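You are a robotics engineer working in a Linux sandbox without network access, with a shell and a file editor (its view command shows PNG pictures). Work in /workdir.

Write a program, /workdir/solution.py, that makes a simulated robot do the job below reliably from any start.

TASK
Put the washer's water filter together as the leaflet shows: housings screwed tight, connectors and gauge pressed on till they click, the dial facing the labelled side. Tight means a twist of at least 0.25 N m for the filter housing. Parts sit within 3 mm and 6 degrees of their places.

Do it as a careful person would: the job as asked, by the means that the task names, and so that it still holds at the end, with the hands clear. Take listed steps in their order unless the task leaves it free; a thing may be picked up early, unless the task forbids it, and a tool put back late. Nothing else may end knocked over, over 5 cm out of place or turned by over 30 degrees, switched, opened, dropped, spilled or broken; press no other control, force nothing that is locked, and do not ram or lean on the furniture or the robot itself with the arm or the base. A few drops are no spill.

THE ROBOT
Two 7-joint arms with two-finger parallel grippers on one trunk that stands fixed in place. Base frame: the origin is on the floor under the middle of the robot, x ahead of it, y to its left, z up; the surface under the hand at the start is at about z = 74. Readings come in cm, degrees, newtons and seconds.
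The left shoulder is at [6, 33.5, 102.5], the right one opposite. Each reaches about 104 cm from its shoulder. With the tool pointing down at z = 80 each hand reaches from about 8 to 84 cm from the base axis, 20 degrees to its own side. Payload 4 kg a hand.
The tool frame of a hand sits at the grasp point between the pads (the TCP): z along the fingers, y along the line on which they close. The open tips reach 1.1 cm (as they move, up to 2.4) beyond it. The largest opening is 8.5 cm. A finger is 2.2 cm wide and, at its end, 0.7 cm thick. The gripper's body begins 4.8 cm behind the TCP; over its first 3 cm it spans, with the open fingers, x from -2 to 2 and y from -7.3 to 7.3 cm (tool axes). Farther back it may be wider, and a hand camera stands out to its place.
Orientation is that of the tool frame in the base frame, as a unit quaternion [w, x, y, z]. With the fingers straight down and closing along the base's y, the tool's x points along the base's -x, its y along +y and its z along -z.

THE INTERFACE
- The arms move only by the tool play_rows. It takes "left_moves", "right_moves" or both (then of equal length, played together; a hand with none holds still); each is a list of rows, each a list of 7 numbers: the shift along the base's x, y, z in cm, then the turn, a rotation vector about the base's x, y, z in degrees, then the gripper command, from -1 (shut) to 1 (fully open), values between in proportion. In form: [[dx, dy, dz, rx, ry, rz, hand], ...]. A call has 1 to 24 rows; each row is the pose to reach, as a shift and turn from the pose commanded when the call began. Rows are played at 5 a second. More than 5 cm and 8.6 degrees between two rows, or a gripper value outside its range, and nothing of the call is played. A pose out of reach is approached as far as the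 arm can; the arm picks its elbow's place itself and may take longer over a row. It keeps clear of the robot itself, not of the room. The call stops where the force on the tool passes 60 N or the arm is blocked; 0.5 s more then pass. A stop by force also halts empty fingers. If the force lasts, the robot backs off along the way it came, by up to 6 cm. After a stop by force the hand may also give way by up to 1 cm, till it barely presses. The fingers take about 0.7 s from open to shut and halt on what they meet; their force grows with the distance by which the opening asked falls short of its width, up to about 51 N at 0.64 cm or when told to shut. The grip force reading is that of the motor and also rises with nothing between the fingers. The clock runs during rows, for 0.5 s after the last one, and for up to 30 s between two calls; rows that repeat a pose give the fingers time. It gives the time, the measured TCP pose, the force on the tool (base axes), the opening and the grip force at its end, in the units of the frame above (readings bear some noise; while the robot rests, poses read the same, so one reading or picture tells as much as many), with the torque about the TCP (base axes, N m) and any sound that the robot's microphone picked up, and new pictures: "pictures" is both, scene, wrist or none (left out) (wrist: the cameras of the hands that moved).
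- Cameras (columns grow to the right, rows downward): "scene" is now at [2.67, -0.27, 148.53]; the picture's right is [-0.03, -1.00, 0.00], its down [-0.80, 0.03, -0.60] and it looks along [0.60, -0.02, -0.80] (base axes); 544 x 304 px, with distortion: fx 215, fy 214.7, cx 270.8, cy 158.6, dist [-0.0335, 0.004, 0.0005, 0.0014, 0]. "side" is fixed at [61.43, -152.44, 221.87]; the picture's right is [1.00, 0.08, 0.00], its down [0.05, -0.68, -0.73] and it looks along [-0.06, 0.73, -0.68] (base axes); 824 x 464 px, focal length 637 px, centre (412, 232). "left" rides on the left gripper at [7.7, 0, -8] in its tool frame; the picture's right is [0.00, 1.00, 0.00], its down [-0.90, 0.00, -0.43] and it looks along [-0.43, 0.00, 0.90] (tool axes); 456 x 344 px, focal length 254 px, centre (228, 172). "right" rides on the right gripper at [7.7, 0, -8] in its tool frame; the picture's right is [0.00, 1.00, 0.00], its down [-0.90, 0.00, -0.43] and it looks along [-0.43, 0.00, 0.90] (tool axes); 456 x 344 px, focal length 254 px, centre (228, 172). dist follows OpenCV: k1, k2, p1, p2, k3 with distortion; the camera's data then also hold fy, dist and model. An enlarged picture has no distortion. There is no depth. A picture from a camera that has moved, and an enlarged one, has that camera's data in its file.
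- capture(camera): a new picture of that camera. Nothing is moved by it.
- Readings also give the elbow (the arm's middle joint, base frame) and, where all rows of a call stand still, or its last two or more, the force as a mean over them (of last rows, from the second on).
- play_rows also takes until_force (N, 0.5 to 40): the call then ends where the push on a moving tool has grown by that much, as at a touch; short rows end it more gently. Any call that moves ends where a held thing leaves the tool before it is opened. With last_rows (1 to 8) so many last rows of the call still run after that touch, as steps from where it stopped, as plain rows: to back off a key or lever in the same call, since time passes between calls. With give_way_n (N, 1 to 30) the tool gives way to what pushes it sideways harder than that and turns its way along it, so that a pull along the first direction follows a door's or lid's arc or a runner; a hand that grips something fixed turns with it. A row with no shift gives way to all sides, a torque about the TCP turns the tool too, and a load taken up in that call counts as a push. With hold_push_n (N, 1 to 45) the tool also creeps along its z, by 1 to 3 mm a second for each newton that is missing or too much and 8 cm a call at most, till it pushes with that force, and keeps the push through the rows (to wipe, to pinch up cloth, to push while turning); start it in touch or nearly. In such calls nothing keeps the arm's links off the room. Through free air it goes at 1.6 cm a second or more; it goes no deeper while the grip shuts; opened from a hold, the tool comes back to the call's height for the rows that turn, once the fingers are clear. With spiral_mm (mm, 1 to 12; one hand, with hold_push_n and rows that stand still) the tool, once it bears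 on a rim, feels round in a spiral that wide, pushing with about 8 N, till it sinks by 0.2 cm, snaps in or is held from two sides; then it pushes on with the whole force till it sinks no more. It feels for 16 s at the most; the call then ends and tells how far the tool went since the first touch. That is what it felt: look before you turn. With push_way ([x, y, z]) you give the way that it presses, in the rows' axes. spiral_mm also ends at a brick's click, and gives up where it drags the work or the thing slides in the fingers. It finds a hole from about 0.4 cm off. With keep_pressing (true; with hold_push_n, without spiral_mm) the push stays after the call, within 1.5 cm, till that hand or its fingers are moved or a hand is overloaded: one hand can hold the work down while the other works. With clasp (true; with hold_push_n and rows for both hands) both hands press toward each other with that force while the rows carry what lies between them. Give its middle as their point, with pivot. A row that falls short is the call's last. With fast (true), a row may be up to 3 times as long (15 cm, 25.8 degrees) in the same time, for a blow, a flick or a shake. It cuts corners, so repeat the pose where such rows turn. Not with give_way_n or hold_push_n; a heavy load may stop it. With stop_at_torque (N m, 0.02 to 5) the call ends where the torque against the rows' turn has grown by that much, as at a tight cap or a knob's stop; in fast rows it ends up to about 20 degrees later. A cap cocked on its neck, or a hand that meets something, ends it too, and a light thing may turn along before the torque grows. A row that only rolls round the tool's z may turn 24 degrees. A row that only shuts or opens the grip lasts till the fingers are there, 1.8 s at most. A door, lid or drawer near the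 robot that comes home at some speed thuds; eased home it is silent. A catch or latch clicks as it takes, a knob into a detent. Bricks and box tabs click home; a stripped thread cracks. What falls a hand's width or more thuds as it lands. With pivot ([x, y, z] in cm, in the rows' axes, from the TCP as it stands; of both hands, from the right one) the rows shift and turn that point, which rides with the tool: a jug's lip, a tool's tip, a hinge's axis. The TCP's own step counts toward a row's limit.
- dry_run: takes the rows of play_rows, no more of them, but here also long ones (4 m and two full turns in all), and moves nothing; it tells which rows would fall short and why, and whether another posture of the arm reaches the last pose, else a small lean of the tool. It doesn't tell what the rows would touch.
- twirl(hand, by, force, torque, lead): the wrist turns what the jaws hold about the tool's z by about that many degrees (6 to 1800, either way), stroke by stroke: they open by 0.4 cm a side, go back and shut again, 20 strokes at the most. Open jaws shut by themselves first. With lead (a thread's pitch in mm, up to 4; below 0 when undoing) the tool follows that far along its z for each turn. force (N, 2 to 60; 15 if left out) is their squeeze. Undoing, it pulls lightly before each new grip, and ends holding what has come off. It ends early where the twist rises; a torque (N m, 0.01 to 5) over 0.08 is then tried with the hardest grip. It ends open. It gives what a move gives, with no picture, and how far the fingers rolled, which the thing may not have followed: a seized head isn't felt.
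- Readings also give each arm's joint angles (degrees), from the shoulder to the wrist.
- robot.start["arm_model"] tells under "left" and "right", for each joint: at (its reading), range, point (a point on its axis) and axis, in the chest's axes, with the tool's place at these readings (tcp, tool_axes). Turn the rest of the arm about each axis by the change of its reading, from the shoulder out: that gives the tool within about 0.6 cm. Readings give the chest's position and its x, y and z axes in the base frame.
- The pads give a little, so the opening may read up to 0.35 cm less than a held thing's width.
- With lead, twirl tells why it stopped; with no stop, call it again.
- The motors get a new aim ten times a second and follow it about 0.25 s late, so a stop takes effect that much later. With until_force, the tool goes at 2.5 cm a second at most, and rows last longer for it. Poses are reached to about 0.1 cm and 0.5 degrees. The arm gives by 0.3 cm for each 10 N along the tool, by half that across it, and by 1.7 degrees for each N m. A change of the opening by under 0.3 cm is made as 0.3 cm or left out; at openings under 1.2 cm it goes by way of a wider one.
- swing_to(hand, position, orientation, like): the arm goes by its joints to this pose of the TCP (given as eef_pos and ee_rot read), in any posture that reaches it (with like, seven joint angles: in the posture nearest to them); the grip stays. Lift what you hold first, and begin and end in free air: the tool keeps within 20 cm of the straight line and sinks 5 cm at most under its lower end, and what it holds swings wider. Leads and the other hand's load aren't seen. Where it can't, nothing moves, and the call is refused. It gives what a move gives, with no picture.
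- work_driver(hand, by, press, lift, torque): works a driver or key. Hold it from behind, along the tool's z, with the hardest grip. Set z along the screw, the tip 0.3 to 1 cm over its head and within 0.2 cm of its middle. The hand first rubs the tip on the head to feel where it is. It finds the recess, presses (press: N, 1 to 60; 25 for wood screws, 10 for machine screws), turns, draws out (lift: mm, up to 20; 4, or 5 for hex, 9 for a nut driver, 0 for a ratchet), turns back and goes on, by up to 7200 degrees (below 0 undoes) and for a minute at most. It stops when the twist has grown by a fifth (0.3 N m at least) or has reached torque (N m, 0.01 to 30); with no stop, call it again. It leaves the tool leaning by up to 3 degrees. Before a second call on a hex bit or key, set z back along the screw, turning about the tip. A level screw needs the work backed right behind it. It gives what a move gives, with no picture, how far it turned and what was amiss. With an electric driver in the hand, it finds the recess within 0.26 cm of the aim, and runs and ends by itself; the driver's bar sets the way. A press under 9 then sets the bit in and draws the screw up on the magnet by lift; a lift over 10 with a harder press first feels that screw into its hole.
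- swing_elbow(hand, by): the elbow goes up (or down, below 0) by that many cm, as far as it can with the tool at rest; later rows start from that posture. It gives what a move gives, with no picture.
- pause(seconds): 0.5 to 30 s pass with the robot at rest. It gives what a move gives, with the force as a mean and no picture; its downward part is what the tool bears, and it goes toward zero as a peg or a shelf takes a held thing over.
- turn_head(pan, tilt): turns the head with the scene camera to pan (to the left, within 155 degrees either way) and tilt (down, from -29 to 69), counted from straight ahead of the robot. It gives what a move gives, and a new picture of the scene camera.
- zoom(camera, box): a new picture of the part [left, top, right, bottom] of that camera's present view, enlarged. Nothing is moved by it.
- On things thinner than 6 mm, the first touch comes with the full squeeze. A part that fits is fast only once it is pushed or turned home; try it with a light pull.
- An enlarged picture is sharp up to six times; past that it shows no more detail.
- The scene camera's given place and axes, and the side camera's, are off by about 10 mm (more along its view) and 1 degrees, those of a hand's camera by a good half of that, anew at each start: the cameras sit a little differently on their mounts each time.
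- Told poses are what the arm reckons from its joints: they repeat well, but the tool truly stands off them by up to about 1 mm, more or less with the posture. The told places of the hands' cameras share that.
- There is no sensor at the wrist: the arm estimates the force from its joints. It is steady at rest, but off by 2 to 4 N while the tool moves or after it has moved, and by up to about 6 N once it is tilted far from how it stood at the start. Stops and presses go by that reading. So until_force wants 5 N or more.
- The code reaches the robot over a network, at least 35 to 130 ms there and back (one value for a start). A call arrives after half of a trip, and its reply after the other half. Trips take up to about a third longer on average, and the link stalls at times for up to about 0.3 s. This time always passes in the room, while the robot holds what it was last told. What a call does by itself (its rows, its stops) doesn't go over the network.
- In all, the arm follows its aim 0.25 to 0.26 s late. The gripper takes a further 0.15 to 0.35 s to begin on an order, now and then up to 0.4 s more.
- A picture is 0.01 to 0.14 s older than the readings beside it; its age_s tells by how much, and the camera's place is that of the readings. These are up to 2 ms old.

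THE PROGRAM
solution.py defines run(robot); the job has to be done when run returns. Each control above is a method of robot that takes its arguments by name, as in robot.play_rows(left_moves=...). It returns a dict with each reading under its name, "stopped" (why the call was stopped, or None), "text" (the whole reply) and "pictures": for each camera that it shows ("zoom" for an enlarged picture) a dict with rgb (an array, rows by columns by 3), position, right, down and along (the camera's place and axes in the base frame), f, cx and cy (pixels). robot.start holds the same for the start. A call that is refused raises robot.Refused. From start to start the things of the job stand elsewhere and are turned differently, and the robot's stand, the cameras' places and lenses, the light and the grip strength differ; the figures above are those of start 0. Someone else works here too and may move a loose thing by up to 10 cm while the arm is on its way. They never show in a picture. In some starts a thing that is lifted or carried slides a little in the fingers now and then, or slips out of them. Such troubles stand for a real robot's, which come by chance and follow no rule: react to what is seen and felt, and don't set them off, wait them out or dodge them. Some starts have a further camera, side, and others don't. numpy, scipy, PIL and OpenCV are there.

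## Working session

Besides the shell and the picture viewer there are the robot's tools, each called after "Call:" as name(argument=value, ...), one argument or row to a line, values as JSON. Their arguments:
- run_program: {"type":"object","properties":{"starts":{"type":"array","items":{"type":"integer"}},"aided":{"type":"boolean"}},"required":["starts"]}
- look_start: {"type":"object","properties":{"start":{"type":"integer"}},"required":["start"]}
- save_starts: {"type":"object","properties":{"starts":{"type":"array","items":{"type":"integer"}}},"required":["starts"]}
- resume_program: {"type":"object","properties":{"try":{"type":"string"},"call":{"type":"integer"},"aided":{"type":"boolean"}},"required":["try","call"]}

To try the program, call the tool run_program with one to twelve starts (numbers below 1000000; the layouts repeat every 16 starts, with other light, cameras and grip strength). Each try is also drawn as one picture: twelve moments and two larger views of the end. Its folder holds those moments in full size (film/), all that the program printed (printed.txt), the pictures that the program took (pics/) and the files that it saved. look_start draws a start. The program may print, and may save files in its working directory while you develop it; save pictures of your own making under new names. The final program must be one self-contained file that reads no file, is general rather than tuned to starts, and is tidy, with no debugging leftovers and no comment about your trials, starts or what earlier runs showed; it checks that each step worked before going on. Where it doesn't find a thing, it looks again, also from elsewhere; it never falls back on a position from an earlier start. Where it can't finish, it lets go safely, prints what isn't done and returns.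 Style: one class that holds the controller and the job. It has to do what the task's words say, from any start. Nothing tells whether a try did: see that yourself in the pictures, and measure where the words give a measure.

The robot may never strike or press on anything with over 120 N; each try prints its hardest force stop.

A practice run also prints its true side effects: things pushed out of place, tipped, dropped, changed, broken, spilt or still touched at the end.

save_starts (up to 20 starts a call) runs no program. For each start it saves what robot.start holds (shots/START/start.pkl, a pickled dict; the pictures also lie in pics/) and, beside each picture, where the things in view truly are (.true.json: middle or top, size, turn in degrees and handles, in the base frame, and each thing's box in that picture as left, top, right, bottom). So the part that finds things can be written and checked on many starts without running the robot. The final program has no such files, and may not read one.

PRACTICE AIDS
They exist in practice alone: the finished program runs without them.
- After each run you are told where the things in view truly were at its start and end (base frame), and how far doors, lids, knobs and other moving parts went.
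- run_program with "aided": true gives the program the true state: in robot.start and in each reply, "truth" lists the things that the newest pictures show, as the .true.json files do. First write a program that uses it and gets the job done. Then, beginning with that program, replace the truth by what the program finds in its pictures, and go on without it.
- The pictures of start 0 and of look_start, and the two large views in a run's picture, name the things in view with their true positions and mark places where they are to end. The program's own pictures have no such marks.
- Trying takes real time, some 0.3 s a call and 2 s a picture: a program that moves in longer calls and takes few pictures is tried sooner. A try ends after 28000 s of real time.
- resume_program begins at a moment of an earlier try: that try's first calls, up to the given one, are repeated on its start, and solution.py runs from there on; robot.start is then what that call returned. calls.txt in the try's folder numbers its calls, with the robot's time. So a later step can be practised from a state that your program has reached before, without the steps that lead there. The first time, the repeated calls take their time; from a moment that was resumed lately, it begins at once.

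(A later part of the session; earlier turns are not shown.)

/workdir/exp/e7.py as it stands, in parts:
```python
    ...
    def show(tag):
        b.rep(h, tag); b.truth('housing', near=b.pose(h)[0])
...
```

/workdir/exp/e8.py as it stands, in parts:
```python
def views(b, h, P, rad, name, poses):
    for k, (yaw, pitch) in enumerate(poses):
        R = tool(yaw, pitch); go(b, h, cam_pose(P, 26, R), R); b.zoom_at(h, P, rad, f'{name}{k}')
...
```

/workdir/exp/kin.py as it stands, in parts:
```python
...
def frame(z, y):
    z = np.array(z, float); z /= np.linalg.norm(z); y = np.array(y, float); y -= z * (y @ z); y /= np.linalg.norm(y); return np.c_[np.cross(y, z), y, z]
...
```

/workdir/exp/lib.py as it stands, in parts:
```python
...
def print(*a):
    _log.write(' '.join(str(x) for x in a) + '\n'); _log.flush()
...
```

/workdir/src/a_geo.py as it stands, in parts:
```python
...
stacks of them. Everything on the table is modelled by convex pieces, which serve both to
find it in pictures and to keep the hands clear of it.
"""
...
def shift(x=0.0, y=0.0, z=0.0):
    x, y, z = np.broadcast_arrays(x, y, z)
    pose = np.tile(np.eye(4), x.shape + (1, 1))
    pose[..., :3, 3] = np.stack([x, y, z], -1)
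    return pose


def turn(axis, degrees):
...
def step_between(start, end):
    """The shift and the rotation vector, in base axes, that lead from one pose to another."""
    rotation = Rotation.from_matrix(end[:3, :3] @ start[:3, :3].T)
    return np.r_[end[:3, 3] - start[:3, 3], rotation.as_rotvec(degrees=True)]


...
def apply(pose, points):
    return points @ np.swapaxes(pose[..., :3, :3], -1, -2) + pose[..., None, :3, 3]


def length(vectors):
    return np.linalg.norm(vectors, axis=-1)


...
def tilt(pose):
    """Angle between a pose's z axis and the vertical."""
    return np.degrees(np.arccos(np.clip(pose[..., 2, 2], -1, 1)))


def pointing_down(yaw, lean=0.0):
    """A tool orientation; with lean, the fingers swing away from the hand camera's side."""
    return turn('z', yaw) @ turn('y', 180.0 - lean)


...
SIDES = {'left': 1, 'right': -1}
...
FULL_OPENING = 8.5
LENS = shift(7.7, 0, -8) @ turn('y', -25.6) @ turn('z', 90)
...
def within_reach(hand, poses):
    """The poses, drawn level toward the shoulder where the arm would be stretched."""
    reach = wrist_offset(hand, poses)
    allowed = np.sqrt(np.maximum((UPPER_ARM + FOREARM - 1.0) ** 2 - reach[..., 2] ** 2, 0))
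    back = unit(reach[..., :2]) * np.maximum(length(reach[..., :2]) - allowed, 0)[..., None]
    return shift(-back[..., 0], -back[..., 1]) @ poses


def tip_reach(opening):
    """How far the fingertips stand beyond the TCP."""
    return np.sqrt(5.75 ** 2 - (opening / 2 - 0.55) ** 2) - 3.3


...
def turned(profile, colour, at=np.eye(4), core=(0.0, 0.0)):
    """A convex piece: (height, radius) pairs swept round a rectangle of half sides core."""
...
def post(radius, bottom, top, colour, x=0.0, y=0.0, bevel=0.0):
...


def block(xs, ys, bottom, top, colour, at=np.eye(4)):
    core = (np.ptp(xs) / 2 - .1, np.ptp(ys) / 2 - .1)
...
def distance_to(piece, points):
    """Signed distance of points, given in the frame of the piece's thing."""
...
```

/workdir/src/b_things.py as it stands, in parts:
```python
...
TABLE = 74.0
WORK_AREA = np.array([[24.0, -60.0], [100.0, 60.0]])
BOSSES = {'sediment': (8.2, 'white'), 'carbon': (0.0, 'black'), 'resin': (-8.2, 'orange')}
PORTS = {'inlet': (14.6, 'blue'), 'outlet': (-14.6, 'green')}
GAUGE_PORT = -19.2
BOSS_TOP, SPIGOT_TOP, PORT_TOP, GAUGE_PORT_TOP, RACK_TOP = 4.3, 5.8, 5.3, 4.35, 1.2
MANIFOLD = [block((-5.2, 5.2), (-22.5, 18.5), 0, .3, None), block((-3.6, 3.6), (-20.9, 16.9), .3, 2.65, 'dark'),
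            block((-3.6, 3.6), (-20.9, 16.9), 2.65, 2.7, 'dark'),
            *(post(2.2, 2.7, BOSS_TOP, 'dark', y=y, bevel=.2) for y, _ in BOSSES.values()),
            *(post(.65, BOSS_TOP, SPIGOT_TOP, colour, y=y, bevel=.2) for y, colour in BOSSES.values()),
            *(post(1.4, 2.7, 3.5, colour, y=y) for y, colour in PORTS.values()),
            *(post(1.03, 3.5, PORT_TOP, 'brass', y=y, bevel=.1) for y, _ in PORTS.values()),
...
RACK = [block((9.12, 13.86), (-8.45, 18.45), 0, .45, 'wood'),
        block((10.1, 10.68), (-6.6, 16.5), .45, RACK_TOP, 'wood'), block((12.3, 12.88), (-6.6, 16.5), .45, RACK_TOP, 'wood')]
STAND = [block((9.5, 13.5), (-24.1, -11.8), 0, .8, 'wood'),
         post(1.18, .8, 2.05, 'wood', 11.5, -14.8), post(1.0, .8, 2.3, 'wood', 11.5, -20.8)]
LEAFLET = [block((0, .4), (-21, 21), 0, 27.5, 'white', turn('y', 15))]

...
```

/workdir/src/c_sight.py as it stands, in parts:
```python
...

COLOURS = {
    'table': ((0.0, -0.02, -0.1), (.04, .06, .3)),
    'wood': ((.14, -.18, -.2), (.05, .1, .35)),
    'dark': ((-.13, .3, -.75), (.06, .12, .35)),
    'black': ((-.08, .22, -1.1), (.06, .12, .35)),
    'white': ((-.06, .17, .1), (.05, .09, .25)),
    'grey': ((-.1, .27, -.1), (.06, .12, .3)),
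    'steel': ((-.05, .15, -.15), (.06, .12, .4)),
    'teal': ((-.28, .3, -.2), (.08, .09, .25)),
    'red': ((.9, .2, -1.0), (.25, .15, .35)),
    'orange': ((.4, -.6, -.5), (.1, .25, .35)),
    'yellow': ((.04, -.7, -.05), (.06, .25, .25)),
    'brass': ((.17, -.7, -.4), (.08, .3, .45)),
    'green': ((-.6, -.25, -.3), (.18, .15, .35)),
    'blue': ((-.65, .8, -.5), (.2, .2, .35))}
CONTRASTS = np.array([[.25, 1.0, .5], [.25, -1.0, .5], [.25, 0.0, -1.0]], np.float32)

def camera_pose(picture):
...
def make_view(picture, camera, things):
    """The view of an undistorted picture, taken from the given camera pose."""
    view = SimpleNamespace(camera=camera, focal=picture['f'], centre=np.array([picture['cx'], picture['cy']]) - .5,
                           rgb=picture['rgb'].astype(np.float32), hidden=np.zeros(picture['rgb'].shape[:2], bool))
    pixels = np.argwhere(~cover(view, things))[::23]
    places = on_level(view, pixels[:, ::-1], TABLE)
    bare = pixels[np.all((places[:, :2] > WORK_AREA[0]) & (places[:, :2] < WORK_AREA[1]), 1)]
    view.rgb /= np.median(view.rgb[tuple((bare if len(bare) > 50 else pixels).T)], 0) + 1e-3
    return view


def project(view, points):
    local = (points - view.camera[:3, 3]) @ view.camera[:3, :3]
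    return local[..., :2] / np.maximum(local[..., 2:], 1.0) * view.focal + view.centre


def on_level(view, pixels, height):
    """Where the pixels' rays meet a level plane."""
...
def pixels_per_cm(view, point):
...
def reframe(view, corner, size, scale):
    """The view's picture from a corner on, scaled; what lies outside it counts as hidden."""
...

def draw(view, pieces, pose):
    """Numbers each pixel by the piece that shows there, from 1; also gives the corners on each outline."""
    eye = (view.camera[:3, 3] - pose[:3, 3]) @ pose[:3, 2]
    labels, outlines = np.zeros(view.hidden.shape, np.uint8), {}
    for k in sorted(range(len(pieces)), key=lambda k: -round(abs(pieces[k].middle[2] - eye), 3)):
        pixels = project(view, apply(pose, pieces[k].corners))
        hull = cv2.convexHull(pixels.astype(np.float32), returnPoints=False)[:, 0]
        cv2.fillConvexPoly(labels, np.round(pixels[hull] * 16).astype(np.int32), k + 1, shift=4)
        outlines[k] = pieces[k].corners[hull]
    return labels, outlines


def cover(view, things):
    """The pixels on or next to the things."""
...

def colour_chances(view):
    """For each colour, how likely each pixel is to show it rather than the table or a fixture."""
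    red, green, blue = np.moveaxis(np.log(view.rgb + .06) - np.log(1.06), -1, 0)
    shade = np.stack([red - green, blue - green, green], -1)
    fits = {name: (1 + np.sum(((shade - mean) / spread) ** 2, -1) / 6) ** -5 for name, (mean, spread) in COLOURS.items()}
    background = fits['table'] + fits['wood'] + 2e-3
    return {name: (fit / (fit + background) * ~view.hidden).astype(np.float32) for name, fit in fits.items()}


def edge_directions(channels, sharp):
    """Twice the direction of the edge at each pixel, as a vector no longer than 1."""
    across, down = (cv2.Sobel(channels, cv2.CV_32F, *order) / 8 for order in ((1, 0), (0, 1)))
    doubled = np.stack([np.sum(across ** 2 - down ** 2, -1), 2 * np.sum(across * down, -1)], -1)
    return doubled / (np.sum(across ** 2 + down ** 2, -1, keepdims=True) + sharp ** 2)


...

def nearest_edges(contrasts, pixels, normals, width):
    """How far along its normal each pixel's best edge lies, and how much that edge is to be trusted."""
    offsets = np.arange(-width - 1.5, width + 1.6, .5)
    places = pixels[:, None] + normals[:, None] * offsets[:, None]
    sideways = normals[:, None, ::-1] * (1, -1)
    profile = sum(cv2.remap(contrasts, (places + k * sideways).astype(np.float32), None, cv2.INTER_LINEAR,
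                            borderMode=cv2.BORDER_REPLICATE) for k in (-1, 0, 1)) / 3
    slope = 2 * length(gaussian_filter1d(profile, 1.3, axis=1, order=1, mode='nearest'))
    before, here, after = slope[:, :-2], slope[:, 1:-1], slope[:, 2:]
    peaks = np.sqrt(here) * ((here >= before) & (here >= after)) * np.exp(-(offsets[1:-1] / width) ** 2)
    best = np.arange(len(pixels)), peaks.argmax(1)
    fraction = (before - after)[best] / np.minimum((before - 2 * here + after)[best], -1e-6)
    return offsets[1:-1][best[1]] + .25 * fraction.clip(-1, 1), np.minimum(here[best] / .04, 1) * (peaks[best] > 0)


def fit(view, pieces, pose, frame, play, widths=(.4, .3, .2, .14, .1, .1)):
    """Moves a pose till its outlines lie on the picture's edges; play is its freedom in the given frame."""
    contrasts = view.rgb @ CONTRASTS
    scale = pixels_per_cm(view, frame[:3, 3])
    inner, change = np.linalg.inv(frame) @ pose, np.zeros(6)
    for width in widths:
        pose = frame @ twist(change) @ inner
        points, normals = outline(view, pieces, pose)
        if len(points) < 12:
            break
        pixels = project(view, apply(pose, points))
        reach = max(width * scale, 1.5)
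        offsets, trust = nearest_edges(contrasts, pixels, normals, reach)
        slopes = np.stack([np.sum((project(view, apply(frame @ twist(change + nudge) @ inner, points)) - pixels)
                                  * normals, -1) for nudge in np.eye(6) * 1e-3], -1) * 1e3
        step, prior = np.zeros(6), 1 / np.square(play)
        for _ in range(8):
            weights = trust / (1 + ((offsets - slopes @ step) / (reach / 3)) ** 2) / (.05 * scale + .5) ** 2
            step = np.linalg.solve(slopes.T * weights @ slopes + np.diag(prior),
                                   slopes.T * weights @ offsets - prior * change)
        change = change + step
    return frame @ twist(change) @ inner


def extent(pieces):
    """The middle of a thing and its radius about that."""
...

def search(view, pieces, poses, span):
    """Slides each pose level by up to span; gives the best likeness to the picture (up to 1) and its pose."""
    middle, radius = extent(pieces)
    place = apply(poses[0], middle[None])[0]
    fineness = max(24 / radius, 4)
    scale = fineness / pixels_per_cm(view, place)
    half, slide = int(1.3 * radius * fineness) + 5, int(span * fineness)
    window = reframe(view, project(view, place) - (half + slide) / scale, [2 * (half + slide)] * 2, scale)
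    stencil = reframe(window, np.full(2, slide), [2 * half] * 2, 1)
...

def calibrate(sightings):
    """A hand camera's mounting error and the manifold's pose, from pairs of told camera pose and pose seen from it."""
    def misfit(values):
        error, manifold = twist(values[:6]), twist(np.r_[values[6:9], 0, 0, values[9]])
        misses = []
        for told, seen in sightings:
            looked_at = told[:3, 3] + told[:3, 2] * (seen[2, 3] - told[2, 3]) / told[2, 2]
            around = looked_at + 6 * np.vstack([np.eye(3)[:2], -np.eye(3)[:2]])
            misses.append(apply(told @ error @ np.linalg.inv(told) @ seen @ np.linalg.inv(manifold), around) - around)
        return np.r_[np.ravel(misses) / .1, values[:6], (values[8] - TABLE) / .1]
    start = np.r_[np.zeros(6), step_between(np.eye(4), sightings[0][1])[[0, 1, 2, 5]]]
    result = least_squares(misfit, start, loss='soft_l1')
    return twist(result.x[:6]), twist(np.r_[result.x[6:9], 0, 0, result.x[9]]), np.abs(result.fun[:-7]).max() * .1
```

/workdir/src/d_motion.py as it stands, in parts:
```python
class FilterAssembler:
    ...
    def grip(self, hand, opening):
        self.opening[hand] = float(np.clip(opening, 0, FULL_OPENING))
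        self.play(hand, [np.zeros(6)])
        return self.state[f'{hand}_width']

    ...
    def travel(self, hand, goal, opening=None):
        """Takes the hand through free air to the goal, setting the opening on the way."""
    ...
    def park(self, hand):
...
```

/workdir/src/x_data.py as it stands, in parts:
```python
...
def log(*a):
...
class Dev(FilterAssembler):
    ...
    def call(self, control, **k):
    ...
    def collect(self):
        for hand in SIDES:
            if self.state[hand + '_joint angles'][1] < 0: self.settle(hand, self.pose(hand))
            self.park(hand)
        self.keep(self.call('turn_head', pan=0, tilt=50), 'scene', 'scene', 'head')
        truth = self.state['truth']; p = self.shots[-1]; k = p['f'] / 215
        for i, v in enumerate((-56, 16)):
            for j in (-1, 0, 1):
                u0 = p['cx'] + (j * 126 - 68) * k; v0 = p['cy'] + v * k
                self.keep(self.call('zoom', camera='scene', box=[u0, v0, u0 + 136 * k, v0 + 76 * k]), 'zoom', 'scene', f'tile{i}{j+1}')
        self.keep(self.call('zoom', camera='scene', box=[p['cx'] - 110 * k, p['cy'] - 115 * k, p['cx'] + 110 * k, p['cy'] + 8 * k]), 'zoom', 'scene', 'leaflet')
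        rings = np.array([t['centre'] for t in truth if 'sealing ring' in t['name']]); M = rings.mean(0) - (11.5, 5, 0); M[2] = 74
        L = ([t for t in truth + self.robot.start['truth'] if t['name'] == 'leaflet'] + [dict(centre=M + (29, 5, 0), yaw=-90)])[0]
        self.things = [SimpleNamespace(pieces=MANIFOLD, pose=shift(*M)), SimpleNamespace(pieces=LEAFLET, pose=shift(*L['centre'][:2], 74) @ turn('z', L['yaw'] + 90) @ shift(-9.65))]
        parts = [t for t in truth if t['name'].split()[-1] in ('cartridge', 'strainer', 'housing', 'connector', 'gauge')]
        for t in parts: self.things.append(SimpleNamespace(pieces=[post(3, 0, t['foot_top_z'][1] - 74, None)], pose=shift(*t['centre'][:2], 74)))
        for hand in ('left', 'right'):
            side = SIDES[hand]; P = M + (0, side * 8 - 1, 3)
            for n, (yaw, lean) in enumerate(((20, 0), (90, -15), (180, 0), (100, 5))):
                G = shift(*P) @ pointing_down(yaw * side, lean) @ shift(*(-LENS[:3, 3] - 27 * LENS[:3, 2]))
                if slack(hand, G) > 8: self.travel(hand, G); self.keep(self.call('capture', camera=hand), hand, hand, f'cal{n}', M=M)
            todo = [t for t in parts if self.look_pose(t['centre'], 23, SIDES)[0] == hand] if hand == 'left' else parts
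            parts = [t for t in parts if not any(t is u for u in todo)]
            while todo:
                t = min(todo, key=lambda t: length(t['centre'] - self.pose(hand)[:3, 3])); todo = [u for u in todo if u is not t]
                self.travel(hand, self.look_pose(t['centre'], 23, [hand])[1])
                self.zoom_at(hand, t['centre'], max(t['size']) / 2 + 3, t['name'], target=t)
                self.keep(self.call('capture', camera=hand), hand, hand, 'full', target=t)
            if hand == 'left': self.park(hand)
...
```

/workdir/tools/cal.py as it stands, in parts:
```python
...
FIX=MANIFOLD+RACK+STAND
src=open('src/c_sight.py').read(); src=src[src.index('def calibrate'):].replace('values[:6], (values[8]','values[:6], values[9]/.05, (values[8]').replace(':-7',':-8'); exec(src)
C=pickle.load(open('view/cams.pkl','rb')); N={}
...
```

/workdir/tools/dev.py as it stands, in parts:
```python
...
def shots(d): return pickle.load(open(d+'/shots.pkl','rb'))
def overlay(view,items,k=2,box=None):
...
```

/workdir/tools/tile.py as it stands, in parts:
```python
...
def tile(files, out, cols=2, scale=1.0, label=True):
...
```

```bash
cd /workdir; python3 - <<'E'
s=open('src/b_things.py').read()
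a=s.index("LEAFLET =")
s=s[:a]+'''FIXTURES = MANIFOLD + RACK + STAND
LEDGES = [(MANIFOLD[2], 2.7), (MANIFOLD[0], .3), (RACK[0], RACK_TOP), (STAND[0], .8)]
LEAFLET = [block((0, .4), (-21, 21), 0, 27.5, 'white', turn('y', 15))]
SPINS = turn('z', np.arange(0, 360, 15))
FACINGS = turn('z', np.array([0, 180]))


def fingers(opening):
    """The two fingers, in the tool frame."""
    half, tip = opening / 2, tip_reach(opening)
    return [block((-1.2, 1.2), (side * half, side * (half + thick)), tip - 8, tip - back, None)
            for side in (-1, 1) for back, thick in ((0, .8), (1.2, 1.4), (3.5, 3.5))]


def hold(height, lean, depth, width, final=False, at=np.eye(4)):
    """A grasp across a part's axis with the fingertips depth beyond it; a final one can seat the part."""
    pose = at @ shift(z=height) @ pointing_down(0, lean) @ shift(z=depth - tip_reach(width))
    return SimpleNamespace(pose=pose, width=width, final=final, lean=abs(lean))


def top_holds(height, depth, width, final_lean):
    return [hold(height, lean, depth * np.cos(np.radians(2 * lean)), width, abs(lean) <= final_lean)
            for lean in (0, -15, 15, -30, 30)]


def side_holds(heights, radius, width, final_lean=0):
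    """Grasps of a lying part, as deep as the table allows and a little less."""
    holds = []
    for lean in range(45, 136, 15):
        angle = np.radians(lean)
        depth = min(1.2, (radius - .13 - 1.1 * abs(np.cos(angle))) / np.sin(angle))
        holds += [hold(height, sign * lean, depth - less, width, lean <= final_lean)
                  for height in heights for sign in (1, -1) for less in ((0, .3) if radius < 1.5 else (0,))]
    return holds


def thing(name, pieces, key, rests, **more):
    """Something to look for by its key piece's colour; rests are its ways to stand over the origin."""
    return SimpleNamespace(name=name, pieces=pieces, key=key, rests=np.array(rests), pose=None, **more)


def part(kind, name, pieces, key, holds, seat, entry, radius=None, standing=(0,), spins=SPINS):
    """A part with its seat on the manifold; entry is the height of what it has to pass on its way there."""
    height = max(piece.corners[:, 2].max() for piece in pieces)
    centred = shift(z=-height / 2)
    standing = [shift(z=height / 2) @ turn('y', angle) @ centred for angle in standing]
    lying = list(shift(z=radius) @ turn('z', np.arange(0, 360, 10)) @ turn('y', -90) @ centred) if radius else []
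    return thing(name, pieces, pieces[key], standing + lying, kind=kind, holds=holds, spins=spins, height=height,
                 seat=shift(0, *seat), entry=entry, stands=bool(standing), lying=np.array(lying[::3]), seated=False)


def ring(name, y):
    pieces = [turned([(0, 2.5), (.07, 2.68), (.25, 2.75), (.43, 2.68), (.5, 2.5)], 'red'), post(2.25, .24, .26, None)]
    holds = [hold(0, 0, depth, .77, True, shift(0, 2.36, .25) @ turn('x', -roll) @ facing)
             for roll, depth in ((0, .16), (10, .25)) for facing in FACINGS]
    return part('ring', f'sealing ring of the {name} stage', pieces, 0, holds, (y, 2.65), SPIGOT_TOP)


def cartridge(name, y, colour):
    pieces = [post(1.89, 0, .5, 'grey'), post(1.87, .5, 7.5, colour), post(1.89, 7.5, 8, 'grey', bevel=.1)]
    holds = top_holds(6.9, 1.0, 3.78, 30) + side_holds([6.2], 1.89, 3.78, 45)
    return part('cartridge', f'{name} cartridge', pieces, 1, holds, (y, BOSS_TOP), SPIGOT_TOP, 1.89)


def housing(name, y):
    pieces = [post(2.83, 0, 1.9, 'white'), post(2.58, 1.9, 9.65, 'teal', bevel=.3)]
    holds = top_holds(8.4, .8, 5.17, 0) + side_holds([5.5, 7.0], 2.65, 5.17)
    return part('housing', f'housing of the {name} stage', pieces, 1, holds, (y, 3.2), BOSS_TOP + 8, 2.76, (0, 180))


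def strainer(y):
    pieces = [post(.6, 0, .01, 'grey'), turned([(.01, .6), (.1, .7), (.3, .7)], 'yellow'), post(.63, .3, 2.85, 'grey'),
              post(.7, 2.85, 3.2, 'yellow', bevel=.1)]
    holds = top_holds(2.65, .35, 1.35, 15) + side_holds([2.1], .7, 1.35)
    return part('strainer', 'strainer', pieces, 3, holds, (y, 3.5), PORT_TOP, .7, (0, 180))


def connector(name, y, colour):
    pieces = [turned([(0, 1.38), (3.5, 1.38), (3.8, 1.09)], colour), post(.65, 3.8, 6, colour, bevel=.1)]
    holds = top_holds(5.1, .9, 1.28, 0) + side_holds([2.2], 1.38, 2.76)
    return part('connector', f'{name} connector', pieces, 0, holds, (y, 3.5), PORT_TOP + 1.4, 1.38)


def gauge():
    """Its dial faces along -x."""
    pieces = [turned([(0, .4), (.1, .49), (1.6, .49)], 'brass'), post(.76, 1.6, 2.6, 'brass'),
              turned([(-.92, 2.1), (.77, 2.1), (.92, 1.95)], 'grey', shift(z=4.6) @ turn('y', 90))]
    holds = top_holds(4.6, .8, 4.19, 30) + side_holds([4.6], .98, 4.19, 60)
    return part('gauge', 'gauge', pieces, 1, holds, (GAUGE_PORT, 2.75), GAUGE_PORT_TOP, .98, (), FACINGS)


def parts_in_order():
    """The parts, in the order of the leaflet's steps."""
    return [*(ring(name, y) for name, (y, _) in BOSSES.items()),
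            *(cartridge(name, y, colour) for name, (y, colour) in BOSSES.items()),
            *(housing(name, y) for name, (y, _) in BOSSES.items()), strainer(PORTS['inlet'][0]),
            *(connector(name, y, colour) for name, (y, colour) in PORTS.items()), gauge()]
'''
open('src/b_things.py','w').write(s)

s=open('src/c_sight.py').read()
a=s.index("COLOURS = {"); b=s.index("CONTRASTS =")
s=s[:a]+'''COLOURS = {
    'table': ((0.0, 0.0, -.08), (.025, .045, .25)),
    'wood': ((.11, -.15, -.25), (.05, .08, .35)),
    'dark': ((-.08, .16, -.85), (.05, .08, .35)),
    'black': ((-.03, .07, -1.4), (.06, .09, .35)),
    'white': ((-.055, .11, .05), (.035, .06, .25)),
    'grey': ((-.075, .16, -.15), (.04, .06, .35)),
    'teal': ((-.21, .15, -.3), (.05, .06, .2)),
    'red': ((.8, .15, -.95), (.2, .12, .35)),
    'orange': ((.33, -.63, -.55), (.06, .17, .3)),
    'yellow': ((.04, -.54, .05), (.04, .16, .22)),
    'brass': ((.15, -.57, -.5), (.06, .2, .45)),
    'green': ((-.52, -.28, -.3), (.11, .11, .35)),
    'blue': ((-.46, .59, -.55), (.12, .1, .35))}
'''+s[b:]
a=s.index("def colour_chances"); b=s.index("def edge_directions")
s=s[:a]+'''def colour_chances(view, colours):
    """One channel for each colour: how likely a pixel is to show it rather than the table or wood."""
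    red, green, blue = np.moveaxis(np.log(view.rgb + .06) - np.log(1.06), -1, 0)
    shade = np.stack([red - green, blue - green, green], -1)
    means, spreads = np.array([COLOURS[name] for name in ('table', 'wood', *colours)], np.float32).transpose(1, 0, 2)
    fits = (1 + np.sum(((shade[..., None, :] - means) / spreads) ** 2, -1) / 6) ** -5
    return fits[..., 2:] / (fits[..., 2:] + fits[..., :1] + fits[..., 1:2] + 2e-3) * ~view.hidden[..., None]


def colours_of(pieces):
    return sorted({piece.colour for piece in pieces} - {None})


'''+s[b:]
a=s.index("def nearest_edges"); b=s.index("def fit(")
s=s[:a]+'''def nearest_edges(channels, pixels, normals, width):
    """How far along its normal each pixel's best edge lies, and how much that edge is to be trusted.

    The last channel tells where the thing's colours are; an edge at which they end is preferred.
    """
    offsets = np.arange(-width - 1.5, width + 1.6, .5)
    places = pixels[:, None] + normals[:, None] * offsets[:, None]
    sideways = normals[:, None, ::-1] * (1, -1)
    profile = sum(cv2.remap(channels, (places + k * sideways).astype(np.float32), None, cv2.INTER_LINEAR,
                            borderMode=cv2.BORDER_REPLICATE) for k in (-1, 0, 1)) / 3
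    slope = 2 * length(gaussian_filter1d(profile[..., :3], 1.3, axis=1, order=1, mode='nearest'))
    ending = np.maximum(-gaussian_filter1d(profile[..., 3], 3, axis=1, order=1, mode='nearest'), 0)[:, 1:-1]
    before, here, after = slope[:, :-2], slope[:, 1:-1], slope[:, 2:]
    peaks = (np.sqrt(here) * (1 + 15 * ending) * np.exp(-(offsets[1:-1] / width) ** 2)
             * ((here >= before) & (here >= after)))
    best = np.arange(len(pixels)), peaks.argmax(1)
    fraction = (before - after)[best] / np.minimum((before - 2 * here + after)[best], -1e-6)
    return offsets[1:-1][best[1]] + .25 * fraction.clip(-1, 1), np.minimum(here[best] / .04, 1) * (peaks[best] > 0)


'''+s[b:]
s=s.replace("""    contrasts = view.rgb @ CONTRASTS
    scale = pixels_per_cm(view, frame[:3, 3])
""","""    scale = pixels_per_cm(view, frame[:3, 3])
    view = close_up(view, pieces, [pose], 2 * scale, 1)
    channels = np.dstack([view.rgb @ CONTRASTS, colour_chances(view, colours_of(pieces)).max(-1)])
""").replace("nearest_edges(contrasts,","nearest_edges(channels,")
s=s.replace('''def draw(view''','''def close_up(view, pieces, poses, margin, scale):
    """The part of the view that shows the pieces at any of the poses, with a margin in pixels."""
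    corners = np.vstack([piece.corners[::4] for piece in pieces])
    pixels = project(view, apply(np.array(poses), corners)).reshape(-1, 2).clip(0, view.hidden.shape[::-1])
    corner = np.floor(pixels.min(0) - margin)
    return reframe(view, corner, (pixels.max(0) + margin - corner) * scale + 1, scale)


def draw(view''')
a=s.index("def search("); b=s.index("def calibrate")
s=s[:a]+'''def stencil(view, pieces, pose, colours):
    """Weights on edge directions and colour chances that add up to about 1 where the pieces show."""
    labels = draw(view, pieces, pose)[0]
    left, top, width, height = cv2.boundingRect(cv2.dilate(labels, np.ones((7, 7))))
    box = np.s_[top:top + height, left:left + width]
    labels, shown = labels[box], ~view.hidden[box]
    if np.count_nonzero(labels * shown) <= np.count_nonzero(labels) / 4:
        return None, None
    around = (cv2.dilate(labels, np.ones((7, 7))) > 0) & (labels == 0) & shown
    areas = np.array([[piece.colour == colour for colour in colours] for piece in pieces])[labels - (labels > 0)]
    areas &= labels[..., None] > 0
    lines = edge_directions(cv2.GaussianBlur(np.dstack([labels > 0, areas]).astype(np.float32), (0, 0), .6), .2)
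    lines, areas = lines * shown[..., None], areas * shown[..., None]
    sizes = areas.sum((0, 1)) + 1e-3
    patches = (areas / sizes - .7 * around[..., None] / (around.sum() + 1)) * np.sqrt(sizes) / np.sqrt(sizes).sum()
    return (left, top), np.dstack([lines / (length(lines).sum() + 1e-3), patches]).astype(np.float32) * .6


def search(view, pieces, poses, span):
    """Slides each pose level by up to span; gives the best likeness to the picture and its pose."""
    middle, radius = extent(pieces)
    fineness = max(24 / radius, 4)
    scale, slide = fineness / pixels_per_cm(view, apply(poses[0], middle[None])[0]), int(span * fineness)
    window, colours = close_up(view, pieces, poses, (slide + 6) / scale, scale), colours_of(pieces)
    edges = edge_directions(window.rgb @ CONTRASTS, .02) * ~window.hidden[..., None]
    seen = np.pad(np.dstack([edges, colour_chances(window, colours)]), ((slide, slide), (slide, slide), (0, 0)))
    best = -1.0, poses[0]
    for pose in poses:
        corner, weights = stencil(window, pieces, pose, colours)
        if corner is None:
            continue
        patch = seen[corner[1]:, corner[0]:][:weights.shape[0] + 2 * slide, :weights.shape[1] + 2 * slide]
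        scores = sum(cv2.matchTemplate(patch[..., k], weights[..., k], cv2.TM_CCORR) for k in range(seen.shape[2]))
        _, score, _, peak = cv2.minMaxLoc(scores)
        if score > best[0]:
            here = apply(pose, middle[None])[0]
            best = score, shift(*on_level(window, project(window, here) + peak - slide, here[2]) - here) @ pose
    return best


def blobs(view, key, known):
    """Pixels at which a piece's colour gathers over the work area, the likeliest first."""
    scale = 3 / pixels_per_cm(view, on_level(view, view.centre, TABLE))
    small = reframe(view, np.zeros(2), np.array(view.hidden.shape[::-1]) * scale, scale)
    places = on_level(small, np.indices(small.hidden.shape).T.swapaxes(0, 1), TABLE)
    chance = colour_chances(small, [key.colour])[..., 0] * in_work_area(places) * (1 - .8 * cover(small, known))
    chance = cv2.GaussianBlur(chance, (0, 0), 2 * min(key.size, 10))
    for _ in range(6):
        _, height, _, peak = cv2.minMaxLoc(chance)
        if height > .01:
            yield np.array(peak) / scale
        cv2.circle(chance, peak, int(4 * key.size + 2), 0, -1)


def mosaic(views):
    """One view out of several that were taken from the same place."""
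    focal, centre, size = 830, np.array([760, 220]), (1520, 600)
    tiles = [reframe(view, view.centre - centre * view.focal / focal, size, focal / view.focal) for view in views]
    weights = np.array([cv2.distanceTransform(np.uint8(~tile.hidden), cv2.DIST_L1, 3) for tile in tiles]) + 1e-4
    rgb = sum(tile.rgb * weight[..., None] for tile, weight in zip(tiles, weights / weights.sum(0)))
    return SimpleNamespace(camera=views[0].camera, focal=focal, centre=centre, rgb=rgb, hidden=weights.max(0) < 1)


'''+s[b:]
s=s.replace("""    places = on_level(view, pixels[:, ::-1], TABLE)
    bare = pixels[np.all((places[:, :2] > WORK_AREA[0]) & (places[:, :2] < WORK_AREA[1]), 1)]
""","""    bare = pixels[in_work_area(on_level(view, pixels[:, ::-1], TABLE))]
""").replace('''def project(view''','''def in_work_area(places):
    return np.all((places[..., :2] > WORK_AREA[0]) & (places[..., :2] < WORK_AREA[1]), -1)


def project(view''')
open('src/c_sight.py','w').write(s)
E
cat > src/e_look.py <<'E'

    # ----------------------------------------------------------------------------- looking

    def look(self, hand):
        """A view of the hand's camera, with the fingers masked."""
        self.call('pause', seconds=.5)
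        picture = self.call('capture', camera=hand)['pictures'][hand]
        self.follow_load(hand)
        own = SimpleNamespace(pieces=fingers(self.state[f'{hand}_width']), pose=self.pose(hand))
        view = make_view(picture, camera_pose(picture) @ self.mount_error[hand], [own] + self.known())
        view.hidden = cover(view, [own])
        return view

    def look_from(self, hand, point, yaw, lean, distance):
        """A view of the point; the yaw is mirrored for the right hand."""
        camera_at = -LENS[:3, 3] - distance * LENS[:3, 2]
        goal = shift(*point) @ pointing_down(yaw * SIDES[hand], lean) @ shift(*camera_at)
        self.travel(hand, within_reach(hand, goal, 4), FULL_OPENING)
        return self.look(hand)

    def overview(self):
        """The whole table, from enlarged pictures of the head camera."""
        for hand in SIDES:
            self.park(hand)
        whole = self.call('turn_head', pan=0, tilt=50)['pictures']['scene']
        tiles = []
        for corner in ((left, top) for top in (-.26, .075) for left in (-.9, -.315, .27)):
            box = np.array([corner, np.add(corner, (.63, .355))]) * whole['f'] + (whole['cx'], whole['cy'])
            box = box.clip(0, whole['rgb'].shape[1::-1])
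            picture = self.call('zoom', camera='scene', box=box.ravel().tolist())['pictures']['zoom']
            tiles.append(make_view(picture, camera_pose(picture) @ self.mount_error['head'], self.known()))
        return mosaic(tiles)

    def surface(self, point):
        """The height of the table or fixture under a point."""
        if self.manifold.pose is None:
            return self.table
        x, y, _ = apply(np.linalg.inv(self.manifold.pose), point[None])[0]
        return self.table + next((top for piece, top in LEDGES
                                  if distance_to(piece, np.array([x, y, piece.middle[2]])) < 0), 0)

    def find(self, view, wanted):
        """The likeliest pose of a thing in the view, or None."""
        best = LIKENESS, None
        for pixel in blobs(view, wanted.key, self.known()):
            poses = []
            for rest in wanted.rests:
                key = apply(rest, wanted.key.middle[None])[0]
                level = self.surface(on_level(view, pixel, self.table + key[2]) - key)
                poses.append(shift(*on_level(view, pixel, level + key[2]) - key) @ rest)
            found = search(view, wanted.pieces, poses, wanted.key.size / 2 + .8)
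            best = max(best, found, key=lambda candidate: candidate[0])
            if best[0] > SURE_LIKENESS:
                break
        return None if best[1] is None else self.refine(view, wanted, best[1])

    def refine(self, view, wanted, pose):
        """The exact pose of a resting thing from a rough one."""
        middle = apply(pose, extent(wanted.pieces)[0][None])[0]
        play = (1, 1, .05, 3, 3, 10) if 45 < tilt(pose) < 135 else (1, 1, .04, .3, .3, 3)
        return fit(view, wanted.pieces, pose, shift(*middle), play)

    def spot_parts(self, view):
        """Looks for the parts whose places are unknown, those of plain colours first."""
        view.hidden = view.hidden | cover(view, [part for part in self.parts if part.pose is not None])
        for part in sorted(self.parts, key=lambda part: (part.key.colour == 'white') + 2 * (part.kind == 'gauge')):
            if part.pose is None:
                part.pose = self.find(view, part)
                if part.pose is not None:
                    view.hidden = view.hidden | cover(view, [part])
E
cat > /tmp/v.py <<'E'
only='abc'
exec(open('/workdir/tools/dev.py').read())
out=[]
for d in ('runs/017_start20','runs/017_start29','runs/017_start25','runs/017_start19'):
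    S=shots(d); s=S[7]; L={'20':(89.4,11.6,-93),'29':(95.8,2.1,-92),'25':(95.9,.9,-97),'19':(91.2,1.9,-85)}[d[-2:]]
    M=shift(*np.round(S[8]['M'])); v=mosaic([make_view(t,camera_pose(t),[]) for t in S[1:7]])
    sc,P=search(v,MANIFOLD,[M@turn('z',a) for a in (-3,0,3)],4); fr=M@shift(3,0,2)
    P=fit(v,MANIFOLD[2:],P,fr,(1,1,1,.5,.05,.5),(.6,.5,.5,.4,.4,.3,.2)); P=fit(v,FIXTURES,P,fr,(1,1,1,1,1,1),(.3,.3,.2,.14,.1,.1))
    err=np.linalg.inv(v.camera)@M@np.linalg.inv(P)@v.camera; print(sc,step_between(np.eye(4),err))
    w=make_view(s,camera_pose(s)@err,[]); LP=shift(*L[:2],74)@turn('z',L[2]+90)@shift(-9.65)
    out.append(overlay(w,[(LEAFLET,LP)],1))
tile(out,'view/a.png',2,1.2)
E
python3 /tmp/v.py
```

```text
Traceback (most recent call last):
  File "/tmp/v.py", line 7, in <module>
    sc,P=search(v,MANIFOLD,[M@turn('z',a) for a in (-3,0,3)],4); fr=M@shift(3,0,2)
         ~~~~~~^^^^^^^^^^^^^^^^^^^^^^^^^^^^^^^^^^^^^^^^^^^^^^^^
  File "<string>", line 221, in search
  File "<string>", line 221, in <genexpr>
cv2.error: OpenCV(4.12.0) /io/opencv/modules/imgproc/src/templmatch.cpp:1168: error: (-215:Assertion failed) (depth == CV_8U || depth == CV_32F) && type == _templ.type() && _img.dims() <= 2 in function 'matchTemplate'
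```

View /workdir/view/a.png

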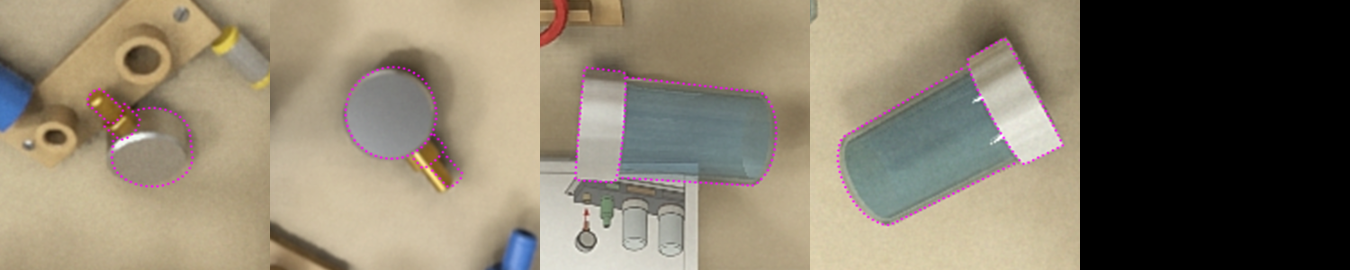

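```bash
cd /workdir; ls; ls src tools; wc -l src/*
```

```text
exp
pics
runs
shots
solution.py
src
start0
tools
view
src:
a_geo.py
b_things.py
c_sight.py
d_motion.py
e_look.py
x_data.py

tools:
cal.py
dev.py
dims.py
m1.py
m2.py
m3.py
m4.py
meas.py
parts.py
tile.py
  212 src/a_geo.py
  121 src/b_things.py
  264 src/c_sight.py
  137 src/d_motion.py
   70 src/e_look.py
   70 src/x_data.py
  874 total
```

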